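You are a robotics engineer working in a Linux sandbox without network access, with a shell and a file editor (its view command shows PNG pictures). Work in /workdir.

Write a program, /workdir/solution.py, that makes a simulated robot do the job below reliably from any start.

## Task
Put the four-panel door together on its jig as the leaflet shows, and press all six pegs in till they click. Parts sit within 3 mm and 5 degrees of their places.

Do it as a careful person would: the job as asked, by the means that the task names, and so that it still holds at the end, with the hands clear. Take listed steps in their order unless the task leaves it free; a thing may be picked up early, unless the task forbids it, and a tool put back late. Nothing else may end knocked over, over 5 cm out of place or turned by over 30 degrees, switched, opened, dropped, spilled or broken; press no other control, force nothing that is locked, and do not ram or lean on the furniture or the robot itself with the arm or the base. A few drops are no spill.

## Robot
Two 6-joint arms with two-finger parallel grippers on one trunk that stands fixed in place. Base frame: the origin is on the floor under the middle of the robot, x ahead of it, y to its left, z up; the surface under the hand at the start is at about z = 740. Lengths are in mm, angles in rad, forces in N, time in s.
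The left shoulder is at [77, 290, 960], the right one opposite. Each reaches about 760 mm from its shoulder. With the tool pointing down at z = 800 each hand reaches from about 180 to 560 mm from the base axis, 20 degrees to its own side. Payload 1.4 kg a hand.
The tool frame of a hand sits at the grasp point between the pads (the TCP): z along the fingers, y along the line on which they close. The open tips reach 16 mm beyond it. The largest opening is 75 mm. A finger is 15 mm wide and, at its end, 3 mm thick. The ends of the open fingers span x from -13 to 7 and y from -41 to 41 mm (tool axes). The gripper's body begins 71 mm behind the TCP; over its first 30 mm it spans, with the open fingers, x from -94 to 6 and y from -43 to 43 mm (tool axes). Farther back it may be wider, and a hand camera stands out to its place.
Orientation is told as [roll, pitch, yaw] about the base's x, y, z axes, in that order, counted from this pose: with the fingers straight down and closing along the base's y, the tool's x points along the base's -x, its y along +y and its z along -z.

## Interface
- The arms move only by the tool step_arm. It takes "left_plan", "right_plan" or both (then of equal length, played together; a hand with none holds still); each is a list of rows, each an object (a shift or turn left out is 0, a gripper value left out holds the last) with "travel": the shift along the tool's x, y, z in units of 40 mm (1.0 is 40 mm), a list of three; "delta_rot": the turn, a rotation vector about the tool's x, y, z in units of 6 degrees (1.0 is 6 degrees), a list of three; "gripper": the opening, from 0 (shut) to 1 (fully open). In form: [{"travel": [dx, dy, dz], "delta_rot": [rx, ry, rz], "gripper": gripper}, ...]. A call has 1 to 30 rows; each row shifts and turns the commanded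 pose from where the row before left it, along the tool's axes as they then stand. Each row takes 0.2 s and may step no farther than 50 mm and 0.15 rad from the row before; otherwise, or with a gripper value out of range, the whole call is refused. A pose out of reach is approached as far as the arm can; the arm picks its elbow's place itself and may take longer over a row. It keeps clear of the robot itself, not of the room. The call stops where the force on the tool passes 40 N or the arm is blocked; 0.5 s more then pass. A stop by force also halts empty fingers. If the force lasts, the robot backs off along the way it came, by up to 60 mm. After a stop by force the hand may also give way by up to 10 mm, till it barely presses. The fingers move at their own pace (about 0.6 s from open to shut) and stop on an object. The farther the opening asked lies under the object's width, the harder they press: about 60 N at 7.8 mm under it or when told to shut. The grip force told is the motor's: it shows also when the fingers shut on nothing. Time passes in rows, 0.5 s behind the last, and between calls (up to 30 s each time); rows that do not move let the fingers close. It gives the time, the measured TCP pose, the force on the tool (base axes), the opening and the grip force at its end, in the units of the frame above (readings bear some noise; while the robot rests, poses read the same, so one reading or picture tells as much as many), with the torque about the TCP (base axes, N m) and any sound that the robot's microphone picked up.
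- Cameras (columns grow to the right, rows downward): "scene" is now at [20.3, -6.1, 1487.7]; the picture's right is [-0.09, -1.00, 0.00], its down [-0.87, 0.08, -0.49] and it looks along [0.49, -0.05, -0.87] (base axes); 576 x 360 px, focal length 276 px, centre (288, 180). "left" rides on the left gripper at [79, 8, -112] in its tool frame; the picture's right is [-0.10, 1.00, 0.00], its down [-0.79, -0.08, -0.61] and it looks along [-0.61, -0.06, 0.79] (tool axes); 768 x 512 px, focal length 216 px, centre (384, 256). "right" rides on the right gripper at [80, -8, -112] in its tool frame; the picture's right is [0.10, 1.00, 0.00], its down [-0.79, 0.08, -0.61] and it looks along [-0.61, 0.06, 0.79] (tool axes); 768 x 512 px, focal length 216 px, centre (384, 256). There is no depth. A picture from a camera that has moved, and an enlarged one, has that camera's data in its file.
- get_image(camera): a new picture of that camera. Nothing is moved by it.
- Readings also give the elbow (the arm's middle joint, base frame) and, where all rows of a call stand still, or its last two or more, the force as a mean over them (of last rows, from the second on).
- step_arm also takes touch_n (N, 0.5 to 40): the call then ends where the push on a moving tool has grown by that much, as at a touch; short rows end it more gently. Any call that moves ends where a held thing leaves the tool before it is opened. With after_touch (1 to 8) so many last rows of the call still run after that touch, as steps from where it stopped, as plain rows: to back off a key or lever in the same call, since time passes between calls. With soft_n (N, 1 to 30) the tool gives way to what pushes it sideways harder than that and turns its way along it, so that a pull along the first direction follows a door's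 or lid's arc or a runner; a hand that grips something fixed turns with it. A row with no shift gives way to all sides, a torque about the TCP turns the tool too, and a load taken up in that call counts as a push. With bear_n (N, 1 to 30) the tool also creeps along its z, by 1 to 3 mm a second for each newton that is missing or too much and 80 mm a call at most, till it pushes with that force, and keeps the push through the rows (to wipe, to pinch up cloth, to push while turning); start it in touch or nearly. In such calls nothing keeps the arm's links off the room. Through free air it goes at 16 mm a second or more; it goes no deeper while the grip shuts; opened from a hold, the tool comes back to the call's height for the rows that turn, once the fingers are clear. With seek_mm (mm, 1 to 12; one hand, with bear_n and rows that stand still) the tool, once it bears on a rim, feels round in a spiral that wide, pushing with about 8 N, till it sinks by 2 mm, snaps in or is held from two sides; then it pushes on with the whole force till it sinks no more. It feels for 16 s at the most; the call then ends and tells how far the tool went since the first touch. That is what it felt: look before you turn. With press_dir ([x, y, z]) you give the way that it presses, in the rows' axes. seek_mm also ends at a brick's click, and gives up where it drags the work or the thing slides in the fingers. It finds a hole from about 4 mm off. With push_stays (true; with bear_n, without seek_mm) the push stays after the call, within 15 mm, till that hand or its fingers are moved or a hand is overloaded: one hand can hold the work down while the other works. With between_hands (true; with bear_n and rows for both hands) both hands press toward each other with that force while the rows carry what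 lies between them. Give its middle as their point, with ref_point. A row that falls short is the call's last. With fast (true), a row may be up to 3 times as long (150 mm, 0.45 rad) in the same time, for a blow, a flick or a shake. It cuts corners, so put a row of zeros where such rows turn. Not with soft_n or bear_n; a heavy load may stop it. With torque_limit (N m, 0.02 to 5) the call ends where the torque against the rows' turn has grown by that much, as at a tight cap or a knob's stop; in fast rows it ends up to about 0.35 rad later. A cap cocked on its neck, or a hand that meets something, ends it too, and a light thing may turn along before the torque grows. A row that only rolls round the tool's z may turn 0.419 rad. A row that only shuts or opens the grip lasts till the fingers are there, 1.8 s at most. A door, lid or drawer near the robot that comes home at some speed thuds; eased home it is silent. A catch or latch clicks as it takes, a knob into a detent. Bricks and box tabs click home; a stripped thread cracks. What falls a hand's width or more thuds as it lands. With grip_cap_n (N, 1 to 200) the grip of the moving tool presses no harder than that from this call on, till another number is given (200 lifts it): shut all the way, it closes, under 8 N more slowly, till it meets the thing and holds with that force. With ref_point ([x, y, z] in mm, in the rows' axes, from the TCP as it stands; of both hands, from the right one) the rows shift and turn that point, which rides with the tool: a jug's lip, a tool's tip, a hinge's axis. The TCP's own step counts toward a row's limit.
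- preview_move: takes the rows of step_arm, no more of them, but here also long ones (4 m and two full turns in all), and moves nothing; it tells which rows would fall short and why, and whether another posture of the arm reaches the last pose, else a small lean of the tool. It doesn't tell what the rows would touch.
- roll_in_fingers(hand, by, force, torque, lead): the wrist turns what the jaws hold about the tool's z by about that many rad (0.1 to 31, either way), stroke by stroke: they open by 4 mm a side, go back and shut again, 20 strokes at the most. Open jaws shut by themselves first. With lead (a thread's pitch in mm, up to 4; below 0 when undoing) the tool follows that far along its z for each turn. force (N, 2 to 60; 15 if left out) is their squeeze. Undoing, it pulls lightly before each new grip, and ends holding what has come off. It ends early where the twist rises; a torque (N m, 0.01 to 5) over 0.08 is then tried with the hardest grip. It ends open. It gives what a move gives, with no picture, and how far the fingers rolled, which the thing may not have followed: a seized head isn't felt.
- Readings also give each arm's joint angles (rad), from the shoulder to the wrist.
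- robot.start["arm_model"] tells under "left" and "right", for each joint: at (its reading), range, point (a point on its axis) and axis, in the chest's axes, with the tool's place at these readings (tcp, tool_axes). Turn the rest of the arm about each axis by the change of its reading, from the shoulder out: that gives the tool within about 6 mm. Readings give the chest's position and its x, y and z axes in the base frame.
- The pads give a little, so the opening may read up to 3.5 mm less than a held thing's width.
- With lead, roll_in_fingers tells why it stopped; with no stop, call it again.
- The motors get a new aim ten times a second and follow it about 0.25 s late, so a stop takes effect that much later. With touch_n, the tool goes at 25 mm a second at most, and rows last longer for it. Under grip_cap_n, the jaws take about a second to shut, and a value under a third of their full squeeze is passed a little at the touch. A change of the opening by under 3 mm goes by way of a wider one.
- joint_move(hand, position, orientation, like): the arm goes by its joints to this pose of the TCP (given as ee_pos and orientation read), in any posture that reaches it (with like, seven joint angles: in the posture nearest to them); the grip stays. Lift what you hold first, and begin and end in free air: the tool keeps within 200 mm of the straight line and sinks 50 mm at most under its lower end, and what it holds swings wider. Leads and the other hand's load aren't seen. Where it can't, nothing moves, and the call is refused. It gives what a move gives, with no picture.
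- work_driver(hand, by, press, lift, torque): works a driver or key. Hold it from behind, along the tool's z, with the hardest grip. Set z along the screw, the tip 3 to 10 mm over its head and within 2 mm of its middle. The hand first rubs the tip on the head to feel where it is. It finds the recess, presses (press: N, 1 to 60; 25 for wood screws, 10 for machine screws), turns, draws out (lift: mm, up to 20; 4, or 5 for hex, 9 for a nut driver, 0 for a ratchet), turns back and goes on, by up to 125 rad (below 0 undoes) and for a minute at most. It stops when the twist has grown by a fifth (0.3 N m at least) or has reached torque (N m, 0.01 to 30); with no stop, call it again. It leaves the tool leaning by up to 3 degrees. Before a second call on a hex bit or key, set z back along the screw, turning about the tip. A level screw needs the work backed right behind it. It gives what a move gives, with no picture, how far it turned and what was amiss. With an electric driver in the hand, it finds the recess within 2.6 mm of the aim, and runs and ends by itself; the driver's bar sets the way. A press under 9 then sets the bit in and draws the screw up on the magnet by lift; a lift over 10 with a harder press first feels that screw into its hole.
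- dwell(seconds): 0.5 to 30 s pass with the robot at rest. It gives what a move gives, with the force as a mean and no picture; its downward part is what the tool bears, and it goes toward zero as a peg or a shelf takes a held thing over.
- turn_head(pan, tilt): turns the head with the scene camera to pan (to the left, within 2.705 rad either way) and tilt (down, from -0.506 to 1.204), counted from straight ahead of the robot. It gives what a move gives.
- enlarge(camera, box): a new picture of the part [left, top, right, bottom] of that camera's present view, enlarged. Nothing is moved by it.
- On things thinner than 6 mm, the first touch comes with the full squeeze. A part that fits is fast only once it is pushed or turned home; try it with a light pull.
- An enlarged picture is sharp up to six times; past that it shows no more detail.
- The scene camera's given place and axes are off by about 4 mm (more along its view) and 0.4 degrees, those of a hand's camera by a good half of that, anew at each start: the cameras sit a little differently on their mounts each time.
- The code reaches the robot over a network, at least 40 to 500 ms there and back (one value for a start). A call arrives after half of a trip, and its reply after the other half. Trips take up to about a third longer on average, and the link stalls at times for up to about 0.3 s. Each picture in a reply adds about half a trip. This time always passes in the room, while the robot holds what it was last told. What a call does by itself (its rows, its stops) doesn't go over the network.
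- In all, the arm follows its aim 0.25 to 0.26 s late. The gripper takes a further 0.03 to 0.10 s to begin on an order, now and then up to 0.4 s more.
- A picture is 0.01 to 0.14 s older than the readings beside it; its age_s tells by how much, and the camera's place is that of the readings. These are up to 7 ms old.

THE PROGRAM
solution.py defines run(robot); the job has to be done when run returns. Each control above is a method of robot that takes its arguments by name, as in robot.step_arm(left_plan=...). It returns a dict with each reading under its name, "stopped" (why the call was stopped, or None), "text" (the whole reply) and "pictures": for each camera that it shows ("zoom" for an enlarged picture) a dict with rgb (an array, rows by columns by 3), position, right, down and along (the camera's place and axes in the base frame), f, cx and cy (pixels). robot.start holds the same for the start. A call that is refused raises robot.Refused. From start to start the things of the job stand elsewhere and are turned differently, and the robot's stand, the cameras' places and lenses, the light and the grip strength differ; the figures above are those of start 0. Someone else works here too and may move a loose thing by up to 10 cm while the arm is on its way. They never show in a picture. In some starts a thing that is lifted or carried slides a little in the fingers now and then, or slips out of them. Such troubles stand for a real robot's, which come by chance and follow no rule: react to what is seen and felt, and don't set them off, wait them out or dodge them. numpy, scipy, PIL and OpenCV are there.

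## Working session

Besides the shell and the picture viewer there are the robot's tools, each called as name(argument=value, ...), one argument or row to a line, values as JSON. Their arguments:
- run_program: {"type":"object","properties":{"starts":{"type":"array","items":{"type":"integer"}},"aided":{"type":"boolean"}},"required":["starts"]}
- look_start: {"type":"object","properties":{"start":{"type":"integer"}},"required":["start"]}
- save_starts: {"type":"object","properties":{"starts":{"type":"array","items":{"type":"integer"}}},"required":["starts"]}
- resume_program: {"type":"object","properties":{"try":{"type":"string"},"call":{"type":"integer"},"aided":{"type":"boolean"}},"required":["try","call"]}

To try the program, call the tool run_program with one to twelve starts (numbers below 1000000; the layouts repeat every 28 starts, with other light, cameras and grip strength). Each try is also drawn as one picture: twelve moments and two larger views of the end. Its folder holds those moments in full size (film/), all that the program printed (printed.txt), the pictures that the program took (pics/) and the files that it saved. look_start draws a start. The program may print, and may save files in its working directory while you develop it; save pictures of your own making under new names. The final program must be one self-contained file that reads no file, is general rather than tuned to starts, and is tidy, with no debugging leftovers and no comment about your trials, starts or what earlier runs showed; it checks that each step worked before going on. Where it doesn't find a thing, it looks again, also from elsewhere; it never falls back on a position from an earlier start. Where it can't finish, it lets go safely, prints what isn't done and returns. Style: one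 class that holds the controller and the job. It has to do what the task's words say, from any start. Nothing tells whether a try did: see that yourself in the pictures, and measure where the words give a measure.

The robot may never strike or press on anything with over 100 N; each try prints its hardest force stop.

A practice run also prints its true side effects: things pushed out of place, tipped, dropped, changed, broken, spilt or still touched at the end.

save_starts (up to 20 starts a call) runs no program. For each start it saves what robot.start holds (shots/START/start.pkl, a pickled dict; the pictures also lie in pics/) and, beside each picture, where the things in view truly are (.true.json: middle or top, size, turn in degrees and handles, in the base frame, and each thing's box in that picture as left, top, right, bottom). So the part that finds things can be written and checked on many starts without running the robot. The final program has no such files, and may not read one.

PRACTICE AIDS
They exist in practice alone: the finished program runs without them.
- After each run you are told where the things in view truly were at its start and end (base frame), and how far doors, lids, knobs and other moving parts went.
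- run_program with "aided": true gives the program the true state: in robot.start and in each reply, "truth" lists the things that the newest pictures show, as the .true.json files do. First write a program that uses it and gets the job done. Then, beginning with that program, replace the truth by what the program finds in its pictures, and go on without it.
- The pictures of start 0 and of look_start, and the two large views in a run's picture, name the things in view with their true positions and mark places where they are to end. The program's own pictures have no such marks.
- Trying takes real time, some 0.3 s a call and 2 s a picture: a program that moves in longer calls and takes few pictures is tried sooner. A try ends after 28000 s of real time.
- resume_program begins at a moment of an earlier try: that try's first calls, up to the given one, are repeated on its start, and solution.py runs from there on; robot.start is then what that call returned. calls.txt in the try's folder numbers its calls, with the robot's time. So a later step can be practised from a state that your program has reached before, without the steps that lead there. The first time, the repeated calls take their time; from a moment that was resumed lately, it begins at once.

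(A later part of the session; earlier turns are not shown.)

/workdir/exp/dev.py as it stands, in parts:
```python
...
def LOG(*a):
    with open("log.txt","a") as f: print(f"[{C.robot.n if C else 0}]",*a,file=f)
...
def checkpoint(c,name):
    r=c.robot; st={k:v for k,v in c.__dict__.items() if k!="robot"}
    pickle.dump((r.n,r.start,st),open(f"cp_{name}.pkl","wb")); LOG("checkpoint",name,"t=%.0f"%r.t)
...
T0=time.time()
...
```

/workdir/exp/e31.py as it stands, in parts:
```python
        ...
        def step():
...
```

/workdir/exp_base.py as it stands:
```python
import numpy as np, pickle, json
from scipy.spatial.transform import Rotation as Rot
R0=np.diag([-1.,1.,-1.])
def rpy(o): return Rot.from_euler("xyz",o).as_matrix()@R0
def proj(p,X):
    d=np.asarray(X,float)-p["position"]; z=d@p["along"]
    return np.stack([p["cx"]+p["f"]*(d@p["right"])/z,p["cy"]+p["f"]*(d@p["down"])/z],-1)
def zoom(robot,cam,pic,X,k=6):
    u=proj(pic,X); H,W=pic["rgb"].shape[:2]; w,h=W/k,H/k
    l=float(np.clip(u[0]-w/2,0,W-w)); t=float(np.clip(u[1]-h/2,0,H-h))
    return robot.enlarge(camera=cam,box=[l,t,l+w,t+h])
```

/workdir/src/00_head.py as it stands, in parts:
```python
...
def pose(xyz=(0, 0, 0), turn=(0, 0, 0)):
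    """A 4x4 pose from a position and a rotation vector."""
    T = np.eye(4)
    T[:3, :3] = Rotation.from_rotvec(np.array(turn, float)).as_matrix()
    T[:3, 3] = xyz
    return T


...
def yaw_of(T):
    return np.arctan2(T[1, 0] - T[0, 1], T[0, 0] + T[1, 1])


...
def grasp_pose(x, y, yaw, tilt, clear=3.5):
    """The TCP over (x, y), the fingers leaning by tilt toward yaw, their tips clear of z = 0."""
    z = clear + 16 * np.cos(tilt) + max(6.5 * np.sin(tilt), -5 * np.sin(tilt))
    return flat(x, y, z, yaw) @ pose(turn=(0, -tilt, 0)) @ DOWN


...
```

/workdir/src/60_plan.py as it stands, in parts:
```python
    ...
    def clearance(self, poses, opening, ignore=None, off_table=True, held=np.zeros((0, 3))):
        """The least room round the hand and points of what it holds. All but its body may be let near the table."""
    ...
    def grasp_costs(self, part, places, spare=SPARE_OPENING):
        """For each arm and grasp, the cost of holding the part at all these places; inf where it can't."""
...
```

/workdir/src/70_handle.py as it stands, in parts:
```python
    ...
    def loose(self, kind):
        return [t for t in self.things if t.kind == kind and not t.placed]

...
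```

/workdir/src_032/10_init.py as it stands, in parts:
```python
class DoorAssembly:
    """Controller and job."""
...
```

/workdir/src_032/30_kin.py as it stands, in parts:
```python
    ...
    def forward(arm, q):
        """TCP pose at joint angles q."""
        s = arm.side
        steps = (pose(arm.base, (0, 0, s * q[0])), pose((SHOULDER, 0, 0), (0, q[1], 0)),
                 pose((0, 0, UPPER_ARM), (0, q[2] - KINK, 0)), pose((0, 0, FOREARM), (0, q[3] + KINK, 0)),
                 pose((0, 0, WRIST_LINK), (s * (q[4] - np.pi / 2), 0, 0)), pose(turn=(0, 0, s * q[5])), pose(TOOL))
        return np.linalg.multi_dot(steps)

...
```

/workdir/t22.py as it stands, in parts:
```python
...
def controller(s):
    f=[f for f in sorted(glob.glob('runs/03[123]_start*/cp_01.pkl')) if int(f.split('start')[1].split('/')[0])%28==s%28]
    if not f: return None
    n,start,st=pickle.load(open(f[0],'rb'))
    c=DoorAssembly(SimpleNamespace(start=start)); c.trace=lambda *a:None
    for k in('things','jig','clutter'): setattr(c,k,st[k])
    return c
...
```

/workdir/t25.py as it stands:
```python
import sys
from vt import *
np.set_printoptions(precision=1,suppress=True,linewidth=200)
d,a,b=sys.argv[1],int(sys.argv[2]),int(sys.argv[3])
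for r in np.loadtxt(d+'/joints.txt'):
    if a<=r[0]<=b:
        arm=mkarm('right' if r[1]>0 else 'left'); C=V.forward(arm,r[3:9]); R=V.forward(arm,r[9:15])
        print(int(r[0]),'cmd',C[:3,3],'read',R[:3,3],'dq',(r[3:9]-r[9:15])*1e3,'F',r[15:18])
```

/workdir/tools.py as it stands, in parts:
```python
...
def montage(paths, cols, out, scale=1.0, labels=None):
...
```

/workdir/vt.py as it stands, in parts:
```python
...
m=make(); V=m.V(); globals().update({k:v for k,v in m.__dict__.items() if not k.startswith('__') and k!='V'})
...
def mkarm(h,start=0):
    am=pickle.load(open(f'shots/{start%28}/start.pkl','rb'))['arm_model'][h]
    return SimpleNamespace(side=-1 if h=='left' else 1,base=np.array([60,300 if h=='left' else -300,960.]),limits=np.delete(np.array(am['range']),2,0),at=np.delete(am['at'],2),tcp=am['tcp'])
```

```bash
cd /workdir && cat >> exp/dev.py <<'EOF'
_persist=DoorAssembly.persist
def persist(self,step,*a):
    r=_persist(self,step,*a)
    if step.__name__ in("seat","set_peg","find_bearings","square"):
        self.cp=getattr(self,"cp",0)+1; checkpoint(self,"%02d"%self.cp); LOG("cpu %.0f wall %.0f"%(time.process_time(),time.time()-T0))
    return r
DoorAssembly.persist=persist
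EOF
awk -F'[][]' '$2>=400 && $2<=500' runs/032_start69/log.txt | grep -v "found\|look .* ok\|checkpoint\|cpu" | cut -c1-220
```

```text
[406] splay -1 2.8300444014137156 ra(-56.5 -113.5 8.0 | 0.0 0.0 1.0) ra(-56.8 0.4 8.0 | 0.0 0.0 0.3) ra(-58.4 111.8 8.0 | 0.0 0.0 0.3)
[406] push right (np.float64(0.0), np.float64(0.2)) 1.1666666666666665
[413] ===== stile
[413] route None 8.666666666666666 left [526.7 142.5] [ 0.   0.  20.7] [ 0.   0.3 -1. ] (array([360., 100.]), np.float64(-0.5235987755982996))
[430] route ('stile', -127.7, 0) 4.333333333333333 right [359.3 103.9] [ -0.  -30.   20.7] [ 0.   0.3 -1. ] False
[448]   at 1 0 0 [-3.1  0.8 -0.7] st(-162.8 1.6 7.4 | 0.0 0.5 -4.0)
[450]   at 1 0 -0.6478600934592464 [-2.   1.1 -0.5] st(-161.3 1.8 7.5 | 0.1 0.7 -3.8)
[452]   at 1 0 -1.4884199247334664 [2.  1.8 0.1] st(-157.5 2.6 7.6 | 0.2 -0.1 -3.9)
[454]   at 1 0 -2.963626588384125 [ 2.1  1.8 -0.3] st(-157.3 2.5 7.3 | 0.2 -0.2 -3.8)
[456] tapped 1 [ 4.6 -3.7 -0.3] st(-155.1 -2.9 7.6 | 0.1 0.6 -4.0)
[458]   at 1 0 -4.387052523328862 [ 4.6 -3.8  0.1] st(-155.0 -3.0 7.7 | 0.2 0.2 -3.9)
[460]   at 1 0 -1.3668597677819658 [ 4.7 -3.8 -0. ] st(-155.0 -2.9 7.6 | 0.2 0.0 -4.0)
[462]   at 1 0 1.6525110162100196 [ 4.6 -1.7  0.2] st(-155.9 -0.7 7.9 | 0.1 0.0 -4.4)
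[464]   at 1 0 3.0445645257681355 [ 3.2  0.9 -0.4] st(-157.1 1.8 7.5 | 0.1 0.1 -4.3)
[466] tapped 1 [5.2 2.2 0.1] st(-154.5 3.0 8.2 | 0.1 0.7 -4.0)
[468]   at 1 0.8 2.340742815452746 [6.6 2.  0.7] st(-153.8 3.0 8.2 | 0.2 0.1 -4.3)
[470]   at 1 0.8 1.38646322393129 [6.7 1.9 0.6] st(-153.8 2.9 8.1 | 0.2 -0.3 -4.4)
[472]   at 1 0.8 0.5012203889297947 [6.6 1.9 0.6] st(-153.8 2.9 8.2 | 0.2 -0.4 -4.3)
[474]   at 1 0.8 -0.37439721458540964 [6.3 2.  0.7] st(-153.9 2.9 8.2 | 0.2 -0.5 -4.3)
[476] tapped 1 [6.4 0.4 0.3] st(-153.0 1.1 7.9 | 0.2 0.2 -3.8)
[478]   at 1 -0.8 -1.2946386836846968 [6.3 0.3 0.6] st(-153.0 1.0 7.8 | 0.3 -0.5 -3.8)
[480]   at 1 -0.8 -2.144280102040208 [6.3 0.2 0.7] st(-153.0 1.0 7.8 | 0.3 -0.9 -3.8)
[482]   at 1 -0.8 -2.956418850105678 [6.  0.  0.6] st(-153.2 0.7 7.7 | 0.3 -1.0 -3.7)
[484]   at 1 -0.8 -3.599520894206259 [ 5.7 -0.   0.5] st(-153.4 0.7 7.7 | 0.3 -1.0 -3.7)
[486] tapped 1 [ 5.8 -3.8  0.3] st(-153.4 -3.1 7.9 | 0.2 0.3 -3.7)
[488]   at 1 0 -4.209714414097243 [ 6.1 -4.   0.5] st(-153.2 -3.3 7.9 | 0.3 -0.2 -3.8)
[490]   at 1 0 -1.0237256809310216 [ 6.3 -3.8  0.4] st(-153.2 -3.0 7.8 | 0.3 -0.2 -3.9)
[492]   at 1 0 2.024948613697053 [ 5.8 -1.9  0.3] st(-154.2 -1.0 7.7 | 0.3 -0.4 -4.2)
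[494]   at 1 0 3.535093560618169 [4.2 0.4 0.1] st(-156.5 1.5 7.8 | 0.2 0.0 -4.5)
[496] tapped 1 [6.  2.3 0.4] st(-153.8 3.1 8.5 | 0.1 0.8 -4.1)
[498]   at 1 1.6 3.535093560618169 [6.3 2.3 0.7] st(-153.7 3.2 8.3 | 0.2 -0.0 -4.1)
[500]   at 1 1.6 2.97587618436616 [6.2 2.5 0.5] st(-153.7 3.3 8.1 | 0.2 -0.3 -4.1)
```

```bash
cd /workdir && python3 t25.py runs/032_start69 440 500 | cut -c1-170; for r in 031_start34 031_start36 031_start52 031_start54 032_start60 032_start61 032_start65 032_start66 032_start83; do echo $r; grep "tapped\|  at " runs/$r/log.txt | awk '{ if ($2=="tapped") printf "T%s%s %s %s; ", $3,$4,$5,$6; else printf "a" }'; echo; done
```

```text
440 cmd [351.   71.3 758.3] read [352.9  75.1 759.5] dq [ -7.2  -7.1  18.9  -4.5 -18.2 -10.5] F [-0.4 -0.2 -0.2]
442 cmd [430.3 -88.6 782.9] read [431.6 -86.2 787.9] dq [-10.8  11.9   0.9   2.4 -21.3 -17.5] F [ 0.8 -0.6  0.9]
444 cmd [434.4 -87.7 766.5] read [431.5 -87.7 768.6] dq [ -9.6   9.2  -7.1  -4.1 -18.5 -15.5] F [-2.  -1.   0.7]
446 cmd [436.7 -86.9 761.5] read [436.3 -85.2 766.4] dq [-10.1  14.3  -4.4  -0.3 -18.1 -16.3] F [-0.7 -0.6  0.5]
447 cmd [439.8 -90.1 762.5] read [440.5 -85.3 767. ] dq [-15.   16.5 -10.6  18.5 -18.8 -23.3] F [-1.3 -0.3  0.2]
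449 cmd [441.2 -93.4 762.6] read [442.4 -85.7 767.2] dq [-12.    9.7   2.7   9.7   3.7 -15.1] F [-1.9 -0.9 -0.7]
451 cmd [447.7 -90.8 762.6] read [446.3 -84.2 767.2] dq [-12.    8.2   5.2  -3.8   4.  -18. ] F [ 0.2 -0.1 -0.7]
453 cmd [447.5 -92.1 762.6] read [446.3 -84.4 767. ] dq [-15.2   6.8   6.7  -1.6   0.4 -21.3] F [0.1 1.2 0.4]
455 cmd [447.7 -94.1 762.8] read [448.9 -88.9 767.3] dq [-12.5  16.8 -11.3  20.7 -11.6 -21. ] F [-2.1  0.2 -0.2]
457 cmd [444.6 -93.1 763.2] read [448.2 -87.8 767.4] dq [ -3.6  -7.   32.4 -18.    6.1 -12.1] F [1.2 1.1 1.7]
459 cmd [444.1 -90.  763.2] read [447.8 -87.3 767.4] dq [  0.   -0.2  19.6 -11.1   4.3   3.3] F [ 0.3 -0.1  2. ]
461 cmd [446.3 -85.9 762.7] read [446.9 -84.7 767.2] dq [-0.2 10.6 -0.1 -3.7  3.6 -2.4] F [-1.  -1.3  0.2]
463 cmd [440.  -88.  762.9] read [445.1 -82.9 767.4] dq [-4.  11.   0.1 19.9  0.7 -3.2] F [-1.2 -0.6 -0.1]
465 cmd [449.3 -89.9 762.9] read [450.2 -83.2 767.6] dq [-11.   11.5  -0.7  10.8   0.5 -18.6] F [-1.4 -0.5  0.3]
467 cmd [444.3 -85.4 763.4] read [449.3 -81.1 767.7] dq [  0.4  -5.1  29.1 -12.5   8.6  -1.9] F [0.7 0.6 2.6]
469 cmd [444.9 -86.4 763.2] read [449.2 -81.2 767.5] dq [ -3.6  -2.   22.9  -4.1   2.3 -17.8] F [ 1.8 -0.1  1.4]
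471 cmd [439.1 -91.9 763.5] read [449.7 -82.4 767.6] dq [ -6.7  -3.4  26.1  23.5  -1.2 -19. ] F [0.4 0.8 1.6]
473 cmd [437.9 -90.5 763.6] read [449.7 -82.7 767.6] dq [ -8.6  -2.7  24.6  26.3 -18.3 -20. ] F [1.  1.2 1.3]
475 cmd [448.  -90.  763.1] read [451.  -84.8 767.5] dq [-11.3  16.6 -11.   26.8 -13.5 -18.3] F [-2.6 -0.1 -0.5]
477 cmd [445.5 -91.9 763.3] read [450.7 -84.5 767.4] dq [ -6.5  -3.9  26.1  -0.8   4.9 -12.5] F [1.6 1.2 2.8]
479 cmd [444.2 -90.4 763.2] read [450.6 -84.7 767.1] dq [ -9.7   0.1  17.7  10.1 -15.9 -16. ] F [1.6 1.4 2.1]
481 cmd [437.7 -94.6 763.4] read [450.  -85.4 767. ] dq [-11.7   0.   17.9  37.8 -18.7 -15.2] F [1.  1.6 1.4]
483 cmd [437.6 -95.3 763.4] read [450.  -85.6 767.2] dq [-13.7  -0.8  20.1  36.4 -21.6 -17.1] F [2.1 1.8 1. ]
485 cmd [447.8 -94.5 763. ] read [450.7 -89.1 767.4] dq [-11.1  15.   -7.8  23.  -11.  -16.7] F [-2.  -1.5 -0.3]
487 cmd [444.2 -92.7 763.2] read [450.  -87.5 767.5] dq [ -2.7  -6.   30.8 -10.5   3.9   2.9] F [ 1.6 -0.1  3. ]
489 cmd [444.2 -89.5 763.2] read [449.6 -86.9 767.5] dq [ 1.3 -1.7 22.9 -9.1  2.9  5.7] F [ 1.7 -0.7  2.5]
491 cmd [444.3 -86.5 763.2] read [448.2 -84.8 767.4] dq [ 0.5  4.8  9.9 -1.3 -1.   0.6] F [1.1 0.  1.4]
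493 cmd [440.  -87.1 763. ] read [445.5 -83.  767.7] dq [-2.  13.4 -3.5 23.3 -0.9 -6.7] F [-1.8 -0.6  0.6]
495 cmd [448.1 -86.1 763.1] read [450.7 -82.3 768.3] dq [ -9.4  12.2   0.5   9.  -14.9 -18.1] F [-0.5  0.2 -0.2]
497 cmd [444.5 -83.2 763.5] read [449.5 -80.8 768. ] dq [  2.2  -1.9  24.1 -12.    4.8   4.9] F [1.4 0.6 2.8]
499 cmd [444.5 -83.8 763.4] read [449.5 -81.  767.8] dq [ 0.   0.4 19.2 -5.5  0.4  2.3] F [ 0.6 -0.9  2.2]
031_start34
aaT-1[ 7.2 1.7; aaaaT-1[10.4 1.1 0.3]; aaT0[6.7 1. 0.1]; aaaaT0[7.3 0.2 0.; aaaaT0[9.4 1.5 0.2]; aaaT1[ 8.7 -0.3; 
031_start36
aT-1[ 9.4 -2.; aaaaT0[6.8 1.3 1.7]; aaaaT0[7.6 0.6 1.3]; aT0[9. 0.5 1.; aaaaT1[ 8.4 -1.; 
031_start52
aaaaT-1[ 9.7 -0.1; aaT0[9. 0.2 0.; aaaaT1[11. -0.9 -0.2]; 
031_start54
aaT-1[9.8 1.2 0.6]; aaaaT0[8.2 1.1 0.6]; aaT1[10.4 -0.8 0.3]; 
032_start60
aT1[7.7 0.2 0.9]; aT0[ 8. -0.7; aaaT-1[8.2 1. 2.1]; 
032_start61
aaaaT-1[9. 1.7 1.; aaT0[ 6.5 -2.2; aaaaT0[6.4 2.6 1.5]; aaaaT0[6. 1.4 1.7]; aaaaT0[ 6.6 -2.5; aaaaT0[9.2 2.4 1.2]; aaaaT1[10.5 -0. 1.1]; 
032_start65
aaaaT1[10.9 4.4 0.4]; aT0[ 8. -0.5; aT-1[12.1 -2. 2.; 
032_start66
aaaT1[11.1 1.4 0.4]; aT0[ 5.7 -0.1; aaaT0[ 6.6 -0.3; aaaaT0[9.5 1.9 0.9]; aaaaT-1[ 9.1 -0.8; 
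032_start83
aaT-1[ 8.2 -0.1; aaaT0[5.5 0.2 0.7]; aaaaT0[ 5.6 -0.; aaaaT0[6.7 2.1 1.1]; aaaaT0[ 7. -1.3; aaaaT0[7.6 1.4 0.7]; aaaT1[ 9.2 -0.8; 
```

```bash
cd /workdir && for r in runs/031_start* runs/032_start*; do echo -n "${r#runs/}: "; grep "\] rail ra" $r/log.txt | sed 's/.*\[\([0-9]*\)\] rail ra(\([-0-9.]*\) \([-0-9.]*\) \([-0-9.]*\) | [-0-9.]* \([-0-9.]*\) \([-0-9.]*\))/\1:(\2,\3,z\4,p\5,\6)/' | tr '\n' ' '; echo; done; for r in runs/031_start* runs/032_start*; do echo -n "${r#runs/}: "; grep "\] entered" $r/log.txt | awk '{printf "%s ", $3}' ; echo; done
```

```text
031_start34: 53:(-56.7,-112.2,z9.0,p0.2,-0.2) 77:(-56.4,0.1,z9.3,p0.1,-0.1) 104:(-56.4,112.0,z9.1,p0.1,0.1) 
031_start36: 49:(-55.8,-0.1,z8.5,p0.2,-0.0) 74:(-56.2,111.9,z8.8,p0.2,0.0) 115:(-56.1,-112.6,z9.6,p0.3,0.3) 
031_start52: 61:(-55.7,-0.0,z8.8,p0.1,0.0) 87:(-56.1,111.9,z9.2,p-0.0,0.2) 125:(-55.8,-112.7,z9.3,p0.0,0.0) 
031_start54: 51:(-56.3,112.3,z9.0,p0.2,-0.2) 93:(-55.9,-111.9,z9.8,p0.8,0.0) 121:(-55.7,0.3,z9.6,p0.2,-0.1) 
032_start56: 48:(-56.2,112.0,z9.2,p0.0,0.1) 90:(-56.3,-112.6,z9.1,p0.1,0.4) 118:(-56.0,-0.1,z9.2,p0.3,-0.0) 
032_start57: 62:(-56.4,112.3,z9.6,p0.3,-0.2) 105:(-56.4,-112.7,z10.2,p0.8,0.3) 146:(-56.1,-0.1,z10.2,p0.7,0.4) 
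032_start58: 53:(-56.2,111.9,z9.2,p0.3,0.1) 78:(-57.0,-112.3,z8.6,p0.5,-0.4) 
032_start59: 54:(-69.3,-0.1,z9.2,p0.2,0.0) 61:(-70.8,-0.2,z9.1,p0.5,-0.8) 68:(-63.0,0.9,z9.3,p0.0,-0.8) 75:(-69.4,0.5,z9.2,p0.2,-0.7) 131:(-69.5,111.9,z8.8,p0.7,-0.2) 138:(-62.2,112.7,z9.2,p0.2,-0.2) 145:(-66.3,112.2,z9.1,p0.4,-0.3) 152:(-59.7,111.8,z9.0,p0.3,-0.1) 193:(-56.0,111.9,z9.3,p0.2,0.2) 220:(-56.3,-112.3,z9.4,p-0.1,0.0) 260:(-56.5,-0.5,z9.1,p0.1,0.3) 
032_start60: 49:(-56.3,111.9,z9.2,p0.1,0.1) 76:(-56.2,-0.1,z9.1,p-0.0,-0.0) 118:(-56.3,-113.0,z9.3,p-0.1,0.5) 
032_start61: 53:(-56.0,112.1,z9.4,p0.4,0.0) 80:(-57.4,-112.1,z9.6,p0.5,-0.2) 107:(-56.2,-0.4,z9.2,p-0.1,0.3) 
032_start63: 51:(-56.0,-112.3,z8.5,p0.3,-0.3) 75:(-55.6,111.9,z8.8,p-0.1,0.0) 102:(-55.7,-0.2,z8.8,p0.1,-0.1) 
032_start65: 52:(-56.0,0.1,z9.4,p0.2,-0.1) 79:(-56.0,111.9,z9.4,p0.4,-0.0) 122:(-56.3,-112.4,z10.3,p0.5,0.1) 
032_start66: 50:(-56.0,111.9,z9.5,p0.6,0.1) 77:(-55.7,-0.3,z9.4,p0.5,-0.0) 126:(-56.1,-112.6,z9.7,p0.4,0.2) 
032_start69: 65:(-72.5,-110.2,z9.3,p0.9,1.2) 72:(-56.5,-112.1,z10.6,p1.0,0.1) 100:(-55.9,112.0,z8.7,p-0.1,0.1) 124:(-57.0,0.4,z8.1,p0.4,-0.2) 
032_start75: 51:(-55.8,112.0,z8.8,p0.1,-0.0) 92:(-56.4,-112.3,z9.7,p0.5,-0.1) 127:(-56.0,-0.3,z9.1,p0.5,0.0) 
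032_start83: 55:(-56.2,112.4,z9.8,p0.6,-0.2) 96:(-56.4,-112.2,z9.6,p0.1,0.1) 123:(-71.1,0.3,z9.0,p1.3,2.7) 130:(-71.3,0.5,z9.1,p1.4,2.6) 137:(-71.3,1.5,z9.1,p1.3,2.1) 144:(-71.2,2.0,z8.9,p1.6,2.1) 184:(-56.4,-0.3,z9.1,p0.2,0.6) 
031_start34: pa(-113.3 pa(-114.5 mu(-91.9 mu(-90.8 pa(-117.2 pa(-118.8 
031_start36: pa(-121.3 pa(-114.3 mu(-95.0 mu(-97.7 pa(-123.3 pa(-147.8 pa(-147.5 pa(-147.7 pa(-147.3 pa(-113.4 
031_start52: pa(-112.3 pa(-114.5 mu(-91.4 mu(-94.1 pa(-113.9 pa(-113.9 
031_start54: pa(-111.8 pa(-111.9 mu(-88.7 mu(-116.8 mu(-116.7 mu(-116.5 mu(-115.9 mu(-87.6 pa(-111.8 pa(-113.7 
032_start56: pa(-112.3 pa(-111.3 mu(-87.8 
032_start57: pa(-112.0 pa(-109.9 mu(-85.2 
032_start58: 
032_start59: pa(-112.2 pa(-115.1 mu(-88.3 
032_start60: pa(-112.3 pa(-111.4 mu(-89.1 mu(-90.8 pa(-113.1 pa(-116.0 
032_start61: pa(-112.6 pa(-118.2 mu(-90.4 mu(-89.8 pa(-109.1 pa(-113.1 
032_start63: pa(-113.1 pa(-112.2 mu(-91.4 
032_start65: pa(-113.3 pa(-116.5 mu(-87.7 mu(-100.3 pa(-111.8 pa(-117.0 
032_start66: pa(-111.3 pa(-111.7 mu(-91.6 mu(-92.7 pa(-122.7 pa(-122.1 
032_start69: pa(-110.7 pa(-110.8 mu(-89.4 mu(-91.2 pa(-136.1 pa(-112.9 pa(-114.4 
032_start75: pa(-111.3 pa(-112.1 mu(-88.3 
032_start83: pa(-110.5 pa(-110.7 mu(-86.9 mu(-101.6 pa(-113.9 pa(-113.3 
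```

```bash
cd /workdir && grep "play\|entered\|SETBACK" runs/031_start36/log.txt | sed -n '9,24p' | cut -c1-200; echo; grep "play\|entered\|SETBACK" runs/031_start54/log.txt | sed -n '7,18p' | cut -c1-200; echo; grep "play\|entered\|SETBACK" runs/032_start69/log.txt | sed -n '9,12p' | cut -c1-200;  grep "pushed" runs/03[12]_start*/log.txt | grep -v "\[.*\] pushed \[" | awk '{print $3}' | sed 's/(/ /' | awk '{printf "%s%s ", $1,$2}'
```

```text
[238] play [-133.1    6.5    8. ] [-132.7 -112.2    8. ] 8.489074524019571
[242] entered pa(-123.3 -49.9 9.5 | 0.7 1.9 0.4) ra(-57.4 4.7 8.0 | 0.0 0.0 -3.9) ra(-56.0 -112.1 8.0 | 0.0 0.0 0.1)
[263] play [-132.6    7.6    8. ] [-132.6  122.4    8. ] 4.5850471480111565
[267] entered pa(-147.8 63.4 14.3 | 0.1 8.5 0.0) ra(-56.3 3.2 8.0 | 0.0 0.0 -3.0) ra(-56.1 116.1 8.0 | 0.0 0.0 -3.3)
[270] play [-132.5    7.3    8. ] [-132.4  120.4    8. ] 2.914724992883407
[273] entered pa(-147.5 63.0 13.9 | -0.0 7.6 0.2) ra(-56.3 3.1 8.0 | 0.0 0.0 -2.9) ra(-56.1 116.2 8.0 | 0.0 0.0 -3.4)
[276] play [-132.6    6.5    8. ] [-132.4  120.6    8. ] 3.840215317175307
[279] entered pa(-147.7 62.7 14.1 | 0.1 8.1 -0.1) ra(-56.5 2.9 8.0 | 0.0 0.0 -2.6) ra(-55.9 115.7 8.0 | 0.0 0.0 -2.9)
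[282] play [-132.6    6.5    8. ] [-132.4  120.1    8. ] 3.3995813453493184
[285] entered pa(-147.3 61.9 14.0 | 0.2 7.7 0.2) ra(-56.4 2.9 8.0 | 0.0 0.0 -2.5) ra(-55.9 115.6 8.0 | 0.0 0.0 -2.7)
[286] SETBACK the panel doesn't go in between the rails
[315] play [-133.2    5.6    8. ] [-133.   118.7    8. ] 2.8583801684139445
[319] entered pa(-113.4 61.7 9.3 | 0.4 0.2 -0.0) ra(-56.7 1.9 8.0 | 0.0 0.0 -1.7) ra(-56.7 115.4 8.0 | 0.0 0.0 -2.9)
[329] splay 1 2.334287079102822 ra(-55.7 -112.8 8.0 | 0.0 0.0 0.3) ra(-56.7 3.0 8.0 | 0.0 0.0 -2.5) ra(-56.5 116.2 8.0 | 0.0 0.0 -3.3)
[336] splay -1 2.4438455166945943 ra(-55.7 -112.8 8.0 | 0.0 0.0 0.1) ra(-56.5 0.7 8.0 | 0.0 0.0 -0.6) ra(-55.8 112.7 8.0 | 0.0 0.0 0.0)

[214] play [-132.5    0.2    8. ] [-132.9  116.5    8. ] 6.136113818268612
[217] entered mu(-116.8 59.2 12.4 | -0.2 4.7 0.7) ra(-56.1 0.4 8.0 | 0.0 0.0 0.1) ra(-56.2 114.2 8.0 | 0.0 0.0 -1.7)
[220] play [-132.5   -0.1    8. ] [-132.9  116.5    8. ] 6.394731941768214
[223] entered mu(-116.7 59.5 14.4 | -0.4 4.7 0.7) ra(-56.2 0.2 8.0 | 0.0 0.0 0.2) ra(-56.2 114.2 8.0 | 0.0 0.0 -1.7)
[226] play [-132.5   -0.9    8. ] [-132.9  116.5    8. ] 7.187286673440909
[229] entered mu(-116.5 58.2 12.3 | -0.5 4.7 0.4) ra(-56.1 0.1 8.0 | 0.0 0.0 0.3) ra(-56.2 114.2 8.0 | 0.0 0.0 -1.7)
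[232] play [-132.4   -0.4    8. ] [-132.9  116.5    8. ] 6.6696062616788225
[235] entered mu(-115.9 60.6 15.6 | 0.2 4.4 1.2) ra(-56.0 0.2 8.0 | 0.0 0.0 0.2) ra(-56.2 114.2 8.0 | 0.0 0.0 -1.7)
[236] SETBACK the muntin doesn't go in between the rails
[266] play [-133.2   -1.5    8. ] [-133.6  115.2    8. ] 6.525345303836431
[270] entered mu(-87.6 56.0 9.7 | 0.2 0.1 0.2) ra(-56.2 -1.3 8.0 | 0.0 0.0 1.2) ra(-56.9 115.0 8.0 | 0.0 0.0 -2.3)
[290] play [-132.5    1.1    8. ] [-132.6 -112.3    8. ] 3.2199557260841942

[242] play [-132.7    1.3    8. ] [-132.8 -113.9    8. ] 4.931474072026802
[245] entered pa(-136.1 -57.7 11.9 | -0.6 4.7 0.9) ra(-56.4 2.1 8.0 | 0.0 0.0 -0.8) ra(-56.3 -112.4 8.0 | 0.0 0.0 0.0)
[248] play [-132.8    1.     8. ] [-134.3 -116.8    8. ] 7.633331019128789
[252] entered pa(-112.9 -55.7 9.0 | -1.3 0.0 0.6) ra(-56.6 1.7 8.0 | 0.0 0.0 -0.5) ra(-56.2 -112.5 8.0 | 0.0 0.0 0.1)
pa-22.0 pa-22.3 mu-54.5 mu-54.5 pa-87.5 pa-87.7 st-127.5 pa-22.9 pa-22.2 mu-54.9 mu-54.9 pa-88.3 pa-88.8 st-127.5 pa-22.1 pa-22.4 mu-54.3 mu-54.7 pa-87.4 pa-87.6 st-127.5 pa-22.2 pa-22.4 mu-54.2 mu-54.4 pa-87.4 pa-87.6 st-127.7 pa-22.3 pa-22.3 mu-54.7 the pa-22.4 pa-22.4 mu-54.6 pa-22.3 pa-22.5 mu-54.8 pa-22.2 pa-22.3 mu-54.2 mu-54.5 pa-88.8 pa-87.4 st-127.5 pa-22.6 pa-22.4 mu-54.7 mu-54.4 pa-87.6 pa-88.3 st-128.8 st-126.9 pa-22.4 pa-24.2 mu-54.6 the pa-22.5 pa-23.3 mu-55.3 mu-54.4 pa-87.5 pa-88.7 st-128.1 pa-22.4 pa-22.1 mu-54.6 mu-54.4 pa-87.4 pa-90.2 st-127.5 pa-22.9 pa-23.6 mu-54.4 mu-54.5 pa-87.6 pa-87.7 pa-22.9 pa-23.5 mu-55.0 the the the the the the the pa-22.1 pa-22.1 mu-54.3 mu-54.3 pa-87.6 pa-87.5 st-127.9 
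```

```bash
cd /workdir && grep "route" runs/031_start36/log.txt | sed -n '10,13p' | cut -c1-170; grep "route" runs/031_start54/log.txt | sed -n '7,10p' | cut -c1-170; python3 t25.py runs/031_start36 259 268; python3 t25.py runs/031_start54 210 218;  python3 - <<'EOF'
from tools import *
montage([cv2.imread(f) for f in('runs/031_start36/v0263_0.jpg','runs/031_start36/v0267_0.jpg','runs/031_start54/v0214_0.jpg','runs/031_start54/v0217_0.jpg')],2,'tmp/m.png',1)
im=cv2.imread('tmp/m.png'); 
montage([im[r*512+100:r*512+360,c*768+200:c*768+580] for r in(0,1) for c in (0,1)],2,'tmp/m.png',2)
EOF
```

```text
[250] route ('panel', -88.7, 56) 7.74304899456666 left [210.8 -16.1] [ -0.  -12.   20.3] [ 0.   0.3 -1. ] False
[304] route ('panel', -88.7, 56) 2.333333333333333 left [309.3  -3.7] [ 0.   0.  20.7] [ 0.   0.3 -1. ] False
[343] route ('stile', -127.7, 0) 6.387014187974467 left [477.7 296.3] [ 0.  30.  19.5] [-0. -0. -1.] False
[407] peg route left [400.2 -99.3 744. ] [ 0.3  0.  -0.9] -0.8651905150319483 -0.1848604038235226
[174] route ('muntin', -55.7, -56) 2.650152681935522 right [ 609.8 -242.6] [ 0.   0.  20.8] [-0.  -0.4 -0.9] False
[200] route ('muntin', -55.7, 56) 6.7694791936954015 right [ 287.9 -267.5] [ -0.  -14.   20.7] [-0.  -0.3 -1. ] False
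[252] route ('muntin', -55.7, 56) 2.333333333333333 left [309.5   0.7] [ 0.   0.  20.7] [-0.  -0.3 -1. ] False
[278] route ('panel', -88.7, -56) 2.333333333333333 right [ 456.5 -295.3] [ 0.   0.  20.7] [ 0.   0.3 -1. ] False
260 cmd [387.4 174.9 791.9] read [388.6 173.7 796.6] dq [ -7.5  11.8  10.6 -20.8  -9.8  -9.4] F [-0.7  0.2  0.7]
262 cmd [386.8 175.8 769.3] read [388.8 174.5 773.9] dq [ -8.7  11.7  12.7 -22.  -12.9  -8. ] F [-0.1 -0.4  0. ]
264 cmd [388.5 183.9 760.7] read [388.2 179.3 769. ] dq [-11.   23.4   1.4 -21.4   6.6 -11.6] F [-0.2 -0.7  1.3]
266 cmd [447.8 177.4 764.4] read [415.4 177.2 773.1] dq [  -0.7   25.4  -16.8 -139.4   16.2    9.3] F [-6.8  1.   6.9]
268 cmd [391.6 178.7 769.7] read [392.8 178.6 769.4] dq [  2.9 -10.4  14.4 -12.1   7.    7.9] F [ 1.1 -0.1 -0.5]
211 cmd [399.5  81.2 796. ] read [404.3  81.6 807.2] dq [  4.2  16.3  13.  -12.   -8.2  -7.8] F [-0.9  1.3 -0.4]
213 cmd [404.   77.  772.8] read [405.4  78.6 780.1] dq [ -1.6  11.1   8.  -10.4  -4.9  -0.6] F [-2.  -1.9 -1.4]
215 cmd [410.2  85.5 771.8] read [410.7  85.  777.5] dq [-1.1 14.  -4.  -6.4 -5.7  9.5] F [-1.4 -2.1 -0.3]
216 cmd [464.8  79.2 773.2] read [441.9  81.1 778.1] dq [-18.8  36.2 -50.2 -33.3  36.4 -22.2] F [-6.1 -2.7  0. ]
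218 cmd [406.3  83.4 778.7] read [410.7  83.5 777. ] dq [  7.6 -14.3  20.4  -5.3   6.8  10.9] F [1.7 2.1 0.7]
```

View /workdir/tmp/m.png

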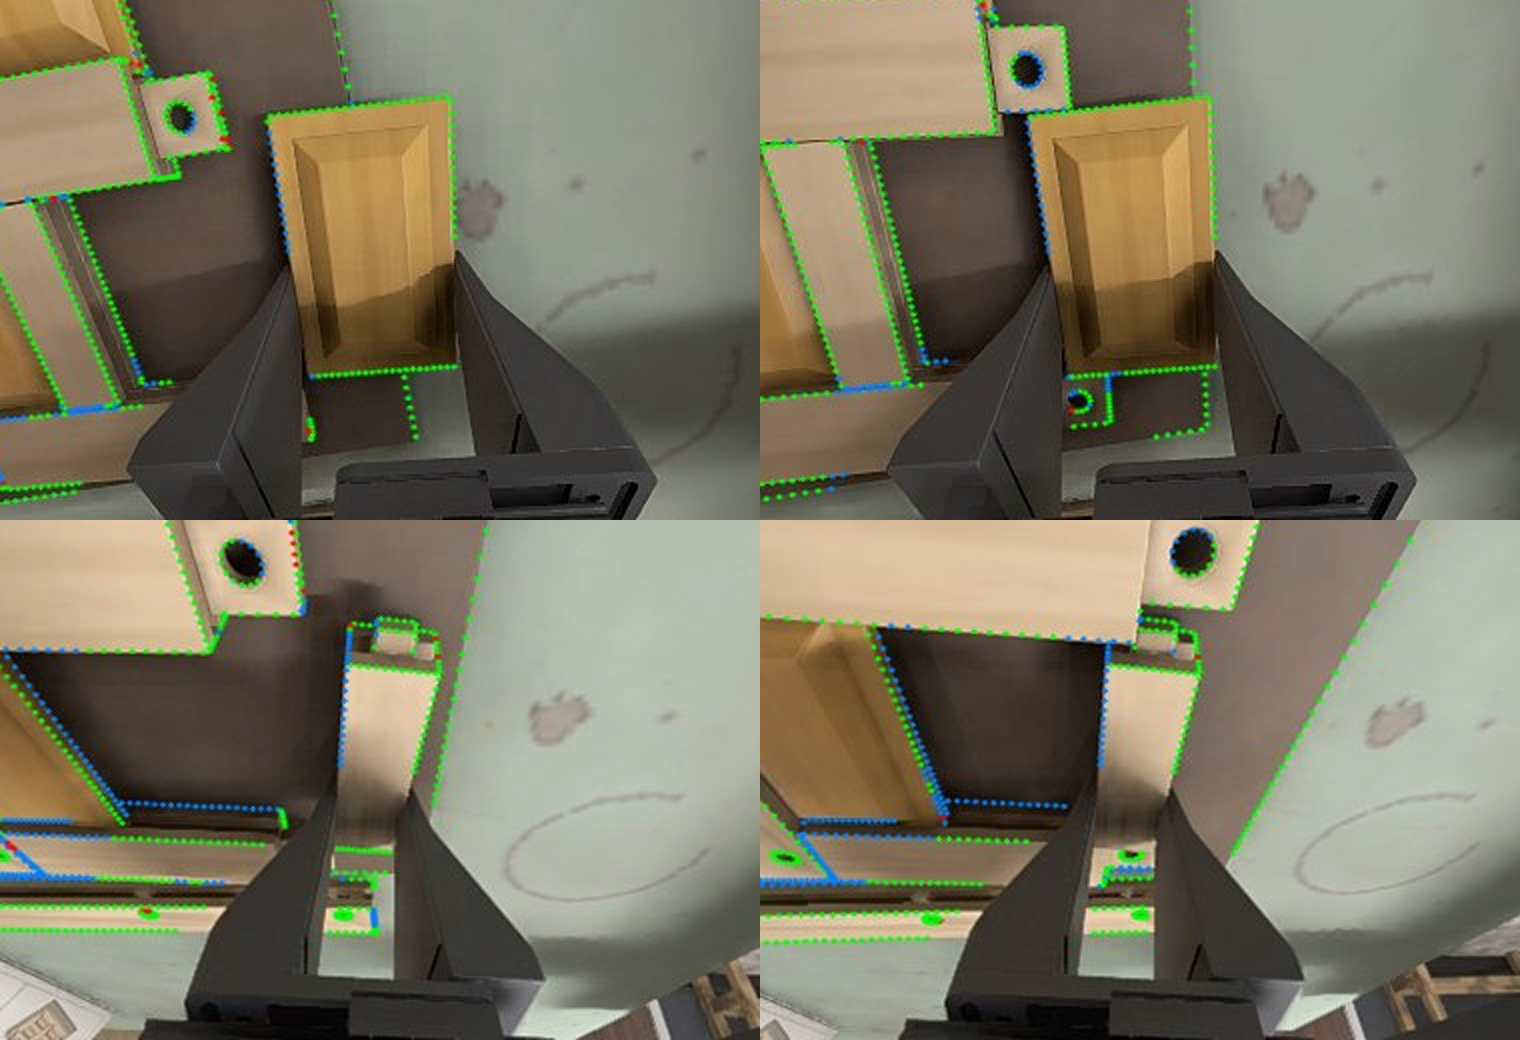

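```bash
cd /workdir && python3 t25.py runs/031_start54 204 236 | cut -c1-150; awk -F'[][]' '$2>=204 && $2<=232' runs/031_start54/log.txt | grep look | cut -c1-150
```

```text
205 cmd [ 302.  -269.4  759.2] read [ 305.9 -268.4  762.1] dq [ 5.3  7.5  8.6 -5.8 12.6  8. ] F [ 0.8 -0.4  1.3]
206 cmd [ 303.  -268.9  760.1] read [ 305.5 -268.2  761.3] dq [3.9 3.5 1.3 5.2 9.5 5.2] F [-0.5 -1.1  0.6]
207 cmd [ 304.5 -268.7  761.9] read [ 304.  -268.2  761.3] dq [ 2.8  0.1 -4.9  7.4  7.9  1.9] F [-1.5 -0.6  0.5]
208 cmd [ 307.5 -268.4  763.6] read [ 306.7 -267.3  762.6] dq [-0.9 -2.7 -3.6  6.3  5.2 -2.1] F [-0.2 -0.9  0.2]
209 cmd [ 307.5 -268.4  763.6] read [ 307.1 -267.6  762.8] dq [ 0.5 -2.8 -2.   4.8  5.7 -0.7] F [-1.1  0.3  0.1]
211 cmd [399.5  81.2 796. ] read [404.3  81.6 807.2] dq [  4.2  16.3  13.  -12.   -8.2  -7.8] F [-0.9  1.3 -0.4]
213 cmd [404.   77.  772.8] read [405.4  78.6 780.1] dq [ -1.6  11.1   8.  -10.4  -4.9  -0.6] F [-2.  -1.9 -1.4]
215 cmd [410.2  85.5 771.8] read [410.7  85.  777.5] dq [-1.1 14.  -4.  -6.4 -5.7  9.5] F [-1.4 -2.1 -0.3]
216 cmd [464.8  79.2 773.2] read [441.9  81.1 778.1] dq [-18.8  36.2 -50.2 -33.3  36.4 -22.2] F [-6.1 -2.7  0. ]
218 cmd [406.3  83.4 778.7] read [410.7  83.5 777. ] dq [  7.6 -14.3  20.4  -5.3   6.8  10.9] F [1.7 2.1 0.7]
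219 cmd [405.8  81.2 785.4] read [404.4  79.2 777.6] dq [  4.9 -15.9  -0.2   1.4  14.5   5.8] F [0.4 0.7 0.2]
221 cmd [406.3  82.6 771.9] read [408.1  83.4 779.9] dq [  6.4  28.9 -25.8  20.8  13.5  -7.1] F [-2.1 -1.9  0.5]
222 cmd [464.6  79.6 773.4] read [442.1  82.  780.2] dq [-19.3  24.  -18.5 -55.3  35.2 -23.1] F [-4.3 -0.9  1.9]
224 cmd [406.7  84.5 781.3] read [408.4  83.  777. ] dq [  6.6 -20.9  24.4 -17.    8.2   6.6] F [1.7 1.1 0.8]
225 cmd [406.6  82.  788.1] read [405.1  80.2 780. ] dq [  4.  -23.9  15.  -12.6  12.3   4.4] F [ 2.7  2.4 -0.9]
227 cmd [409.5  86.1 772.3] read [409.8  86.4 779.8] dq [ 3.5 19.7 -8.3 -2.6 10.9  2.5] F [-0.6 -1.4  1.2]
228 cmd [464.9  79.4 773. ] read [443.2  81.3 778.3] dq [-18.3  21.1 -18.9 -52.2  32.4 -25.4] F [-3.2  0.3 -0.6]
230 cmd [407.3  84.4 782.5] read [408.6  83.5 777.1] dq [  4.6 -23.1  24.  -14.    6.    6.9] F [ 1.2  2.8 -0.1]
231 cmd [410.6  79.2 789.3] read [407.5  79.5 781.4] dq [ -1.4 -27.4  23.  -19.   12.7  10.5] F [ 2.4  1.5 -1.1]
233 cmd [410.1  87.2 772.1] read [410.3  86.8 780.7] dq [  4.9  22.9 -10.1  -5.5  14.1   6.7] F [-2.  -1.6 -0.6]
234 cmd [464.8  79.4 772.6] read [445.   85.8 782.4] dq [-20.9  17.7   4.5 -55.7  37.4 -15.3] F [-4.7 -1.8  2.7]
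236 cmd [407.1  84.9 782.9] read [407.4  83.3 776.9] dq [  7.1 -23.4  22.7 -18.1  16.9  15. ] F [3.3 1.7 1.2]
[204] look right ok [ 0.  -0.2 -0.1] [-0.1  0.1 -0. ] ji:89/194 ra:21/21 mu:87/98 pa:41/41
[210] look right ok [ 0.3 -0.5  0.3] [ 0.1  0.1 -0.1] ji:101/198 mu:4/11 mu:53/67 pa:27/27
[212] look right ok [-0.5  0.2  0.2] [-0.  -0.1  0. ] ji:198/201 ra:34/64 st:122/150 mu:9/10 ra:71/97 mu*:52/58 pa:28/52
[214] look right ok [-0.2  0.  -0.6] [ 0.  -0.1  0. ] ji:155/185 ra:6/34 st:101/128 mu:9/12 ra:69/95 mu*:43/67 pa:30/68
[217] look right ok [-2.4  1.2  1.3] [0.2 0.5 0.2] ji:154/194 ra:15/39 st:94/114 ra:62/87 mu*:28/47 pa:0/39
[220] look right ok [-0.1 -1.  -1.3] [-0.   0.1 -0. ] ji:162/182 ra:11/29 st:100/121 mu:10/14 ra:69/95 mu*:38/68 pa:31/66
[223] look right ok [-2.8  1.1  1.3] [0.2 0.3 0.2] ji:149/196 ra:12/41 st:98/120 ra:62/86 mu*:27/49 pa:1/38
[226] look right ok [-0.6 -0.1 -0.4] [-0.   0.   0.1] ji:162/182 ra:12/37 st:104/129 mu:9/12 ra:70/95 mu*:44/68 pa:27/64
[229] look right ok [-3.1  0.6  0.9] [0.2 0.4 0.1] ji:151/194 ra:20/42 st:88/112 ra:63/85 mu*:28/47 pa:0/40
[232] look right ok [-0.2 -0.2 -0. ] [ 0.  -0.1  0. ] ji:162/186 ra:14/45 st:106/135 mu:9/10 ra:62/93 mu*:39/67 pa:27/64
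```

```bash
cd /workdir && n=$(grep "door can't" runs/032_start61/log.txt | head -1 | sed 's/\[\([0-9]*\)\].*/\1/'); awk -F'[][]' -v n=$n '$2>=n-22 && $2<=n+40' runs/032_start61/log.txt | grep -v found | cut -c1-210; grep -n SETBACK runs/032_start61/log.txt; cat runs/032_start58/printed.txt | tail -3; python3 - <<'EOF'
from t22 import *
for s in range(28):
    c=controller(s)
    if c is None: continue
    views = [(end, offset, tilt) for end in (1, -1) for offset in (45, 20, 70) for tilt in np.arange(0, .75, .1)]
    poses = np.array([grasp_pose(end * offset, 0, np.pi * (end > 0), tilt, 26) for end, offset, tilt in views])
    o=[]
    for r in c.loose('rail'):
        room = np.array([c.room(arm, r.pose @ poses) for arm in c.arms.values()])
        ok=(room>.05)&(c.clearance(r.pose@poses,54,r)>=6)
        o.append((r.pose[:2,3].round().tolist(),round(np.degrees(yaw_of(r.pose))),int(ok.sum()),round(float(c.grasp_costs(r,[r.pose]).min()),1)))
    if min(x[2] for x in o)<6: print(s,[x for x in o if x[2]<6])
EOF
```

```text
[174] look right ok [-0.   0.6  0.7] [-0.1 -0.2 -0. ] ji:261/279 ra:7/17 ra:71/98 ra:33/67 st:49/62 mu:72/96 pa*:70/79
[176] look right ok [-0.2 -0.  -0.8] [-0.   0.1 -0. ] ji:219/256 ra:12/12 ra:77/99 ra:30/58 st:25/42 mu:69/95 pa*:57/80
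[176] play [-132.7    1.2    8. ] [-132.9 -114.8    8. ] 5.75275238530746
[180] look right ok [ 0.7 -0.6  0.7] [-0.1 -0.1 -0.2] ji:244/278 ra:19/24 ra:99/112 ra:48/64 mu:67/84 pa*:36/43
[180] entered pa(-112.6 -57.8 9.0 | -0.1 0.2 -0.2) ra(-56.7 0.9 8.0 | 0.0 0.0 -0.8) ra(-56.5 -113.0 8.0 | 0.0 0.0 0.6)
[182] push right (np.float64(1.5707963267948966), np.float64(0.4000000000000001)) 1.3266666666666667
[184] look right ok [-0.4  0.4  1.2] [-0.  -0.2  0.1] ji:308/344 ra:14/20 ra:77/97 ra:35/47 st:57/87 mu:76/95 pa:30/61
[188] look right ok [ 0.8  0.  -0.1] [-0.   0.2  0.1] ji:375/429 ra:110/114 ra:65/74 st:35/46 mu:60/67 pa:22/34 pa:23/47
[189] look right ok [1.5 0.7 3.9] [0.1 0.1 0. ] ji:384/445 ra:80/112 ra:58/75 st:35/47 mu:61/68 pa:18/32 pa:2/72
[191] look right ok [-0.3  0.6  0.1] [-0.1 -0.1 -0.2] ji:359/382 ra:72/73 pe:45/45 pe:43/47 pe:42/47 pe:26/49 ra:66/69 ra:40/55 ra:44/62 st:107/113 pa:82/83 pa:0/28 mu:75/82
[193] look right ok [-0.3  0.2  0.4] [-0.1  0.   0.1] ji:350/389 ra:66/70 pe:43/45 pe:44/45 pe:43/47 pe:23/49 ra:29/55 ra:39/54 ra:38/57 st:65/104 pa:78/92 pa:0/27 mu:53/56
[195] look right ok [-0.5  0.9  0.1] [-0.  -0.   0.2] ji:312/351 ra:49/49 pe:46/47 pe:38/49 ra:52/120 ra:32/48 ra:71/90 st:104/144 pa:60/60 pa:0/46
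[195] SETBACK the door can't be made out
[206] push right (np.float64(1.5707963267948966), np.float64(0.4000000000000001)) 3.3266666666666667
[208] look right ok [-0.2 -0.3 -0.6] [-0.2 -0.1 -0. ] ji:279/318 ra:29/31 ra:63/101 ra:59/86 pa:8/86 st:47/72 mu:74/95
[212] look right ok [ 0.   0.2 -0.6] [-0.1  0.2  0. ] ji:375/430 ra:110/114 ra:64/73 pa:24/42 st:33/46 mu:59/69 pa:19/30
[212] pushed pa(-22.6 -55.1 8.0 | 0.0 0.0 0.2) ra(-56.4 -113.1 8.0 | 0.0 0.0 0.7) ra(-56.7 1.6 8.0 | 0.0 0.0 -1.0) ra(-55.9 112.6 8.0 | 0.0 0.0 -0.6)
[212] checkpoint 06 t=431
[212] cpu 100 wall 739
[212] ===== panel
[212] route ('panel', -22.7, 56) 2.413333333333333 right [ 525.8 -525.3] [ 0.   0.  20.8] [-0.  -0.4 -0.9] False
[214] look right ok [0.8 0.6 0.5] [ 0.3 -0.2 -0.1] pa:106/106 mu:36/47
[216] look right ok [-0.1  0.2 -0.2] [0.1 0.  0. ] pa:106/106 mu:25/37
[220] look right ok [ 0.  -0.1  0.1] [ 0.   0.1 -0. ] pa:79/79 mu:21/29
[222] look right ok [-0.3  0.9 -0.4] [ 0.1 -0.3  0.1] ji:154/177 ra:13/65 ra:76/91 st:84/124 pa*:73/79
[224] look right ok [ 0.3 -0.3 -0.3] [ 0. -0. -0.] ji:141/164 ra:7/37 ra:70/89 st:91/112 pa*:56/79
[224] play [-132.5    0.8    8. ] [-132.6  113.4    8. ] 2.4562188627767654
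[227] look right ok [-0.7 -0.4 -0.1] [-0.1  0.2 -0. ] ji:162/188 ra:29/51 ra:75/97 pa:5/32 st:63/89 pa*:45/53
[227] entered pa(-118.2 57.1 9.4 | 0.5 1.0 0.5) ra(-56.4 0.8 8.0 | 0.0 0.0 -0.0) ra(-56.8 113.6 8.0 | 0.0 0.0 -1.4)
[229] push right (np.float64(1.5707963267948966), np.float64(0.6000000000000001)) 2.3425383899662093
[231] look right ok [-0.9 -0.7 -0. ] [-0.3 -0.  -0.2] ji:147/171 ra:23/48 ra:71/89 st:62/91 pa:79/93
[235] look right ok [ 0.7 -0.1 -1.1] [-0.2  0.2 -0. ] ji:195/216 ra:33/57 ra:91/99 pa:7/10 st:78/115 pa:38/43
[235] pushed pa(-22.4 57.6 8.0 | 0.0 0.0 -0.1) ra(-56.4 -113.1 8.0 | 0.0 0.0 0.7) ra(-56.2 1.3 8.0 | 0.0 0.0 -0.2) ra(-57.1 114.5 8.0 | 0.0 0.0 -2.1)
[235] checkpoint 07 t=488
[235] cpu 108 wall 830
[235] ===== muntin
[235] route ('muntin', -55.7, 56) 2.333333333333333 left [ 295.5 -112.8] [ 0.   0.  20.7] [-0.  -0.3 -1. ] False
74:[120] SETBACK the right arm was held up
89:[146] SETBACK the right arm was held up
115:[195] SETBACK the door can't be made out
150:[248] SETBACK the left arm was held up
212:[353] SETBACK the right arm was held up
Setback: a rail's grooves can't be made out
Setback: a rail's grooves can't be made out
Stopped: a rail's grooves can't be made out. Not in place: rail, panel, panel, muntin, muntin, panel, panel, stile, peg, peg, peg, peg, peg, peg.
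2 [([591.0, 467.0], 125, 0, 4.3)]
10 [([567.0, 529.0], 104, 0, inf)]
11 [([688.0, 380.0], 90, 0, inf)]
19 [([569.0, 600.0], 127, 0, inf)]
20 [([585.0, 474.0], 104, 0, inf)]
```

```bash
cd /workdir && python3 - <<'EOF'
import sys,glob,re
from vt import *
np.set_printoptions(precision=0,suppress=True,linewidth=200)
for f in sorted(glob.glob('runs/0[23]*_start*/log.txt')):
    L=open(f).read()
    for m in re.finditer(r'\[(\d+)\] STOPPED (.*left the tool)',L):
        n=int(m.group(1))
        try: J=np.loadtxt(f.replace('log','joints'))
        except: print(f,n); continue
        k=np.flatnonzero(J[:,0]==n)[0]; arm=mkarm('right' if J[k,1]>0 else 'left')
        route=re.findall(r'route[^\n]*',L[:m.start()])[-1][:40]
        print(f[5:17],n,m.group(2)[11:18],V.forward(arm,J[k-1,9:15])[:3,3],V.forward(arm,J[k,9:15])[:3,3],route)
EOF
```

```text
032_start57/ 186 row 10  [ 502. -405.  757.] [ 490. -347.  835.] route ('panel', -22.7, -56) 2.3333333333
032_start61/ 120 row 8 ( [ 488. -346.  759.] [ 484. -334.  835.] route ('panel', -22.7, -56) 2.3333333333
032_start61/ 146 row 14  [ 482. -342.  759.] [ 471. -250.  836.] route ('panel', -22.7, -56) 2.3333333333
032_start61/ 248 row 10  [ 286. -110.  763.] [346. -36. 833.] route ('muntin', -55.7, 56) 2.3333333333
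034_start91/ 36 row 8 ( [380. 182. 762.] [392. 214. 848.] route None 5.927541691440716 left [498.3Traceback (most recent call last):
  File "<stdin>", line 11, in <module>
IndexError: list index out of range
```

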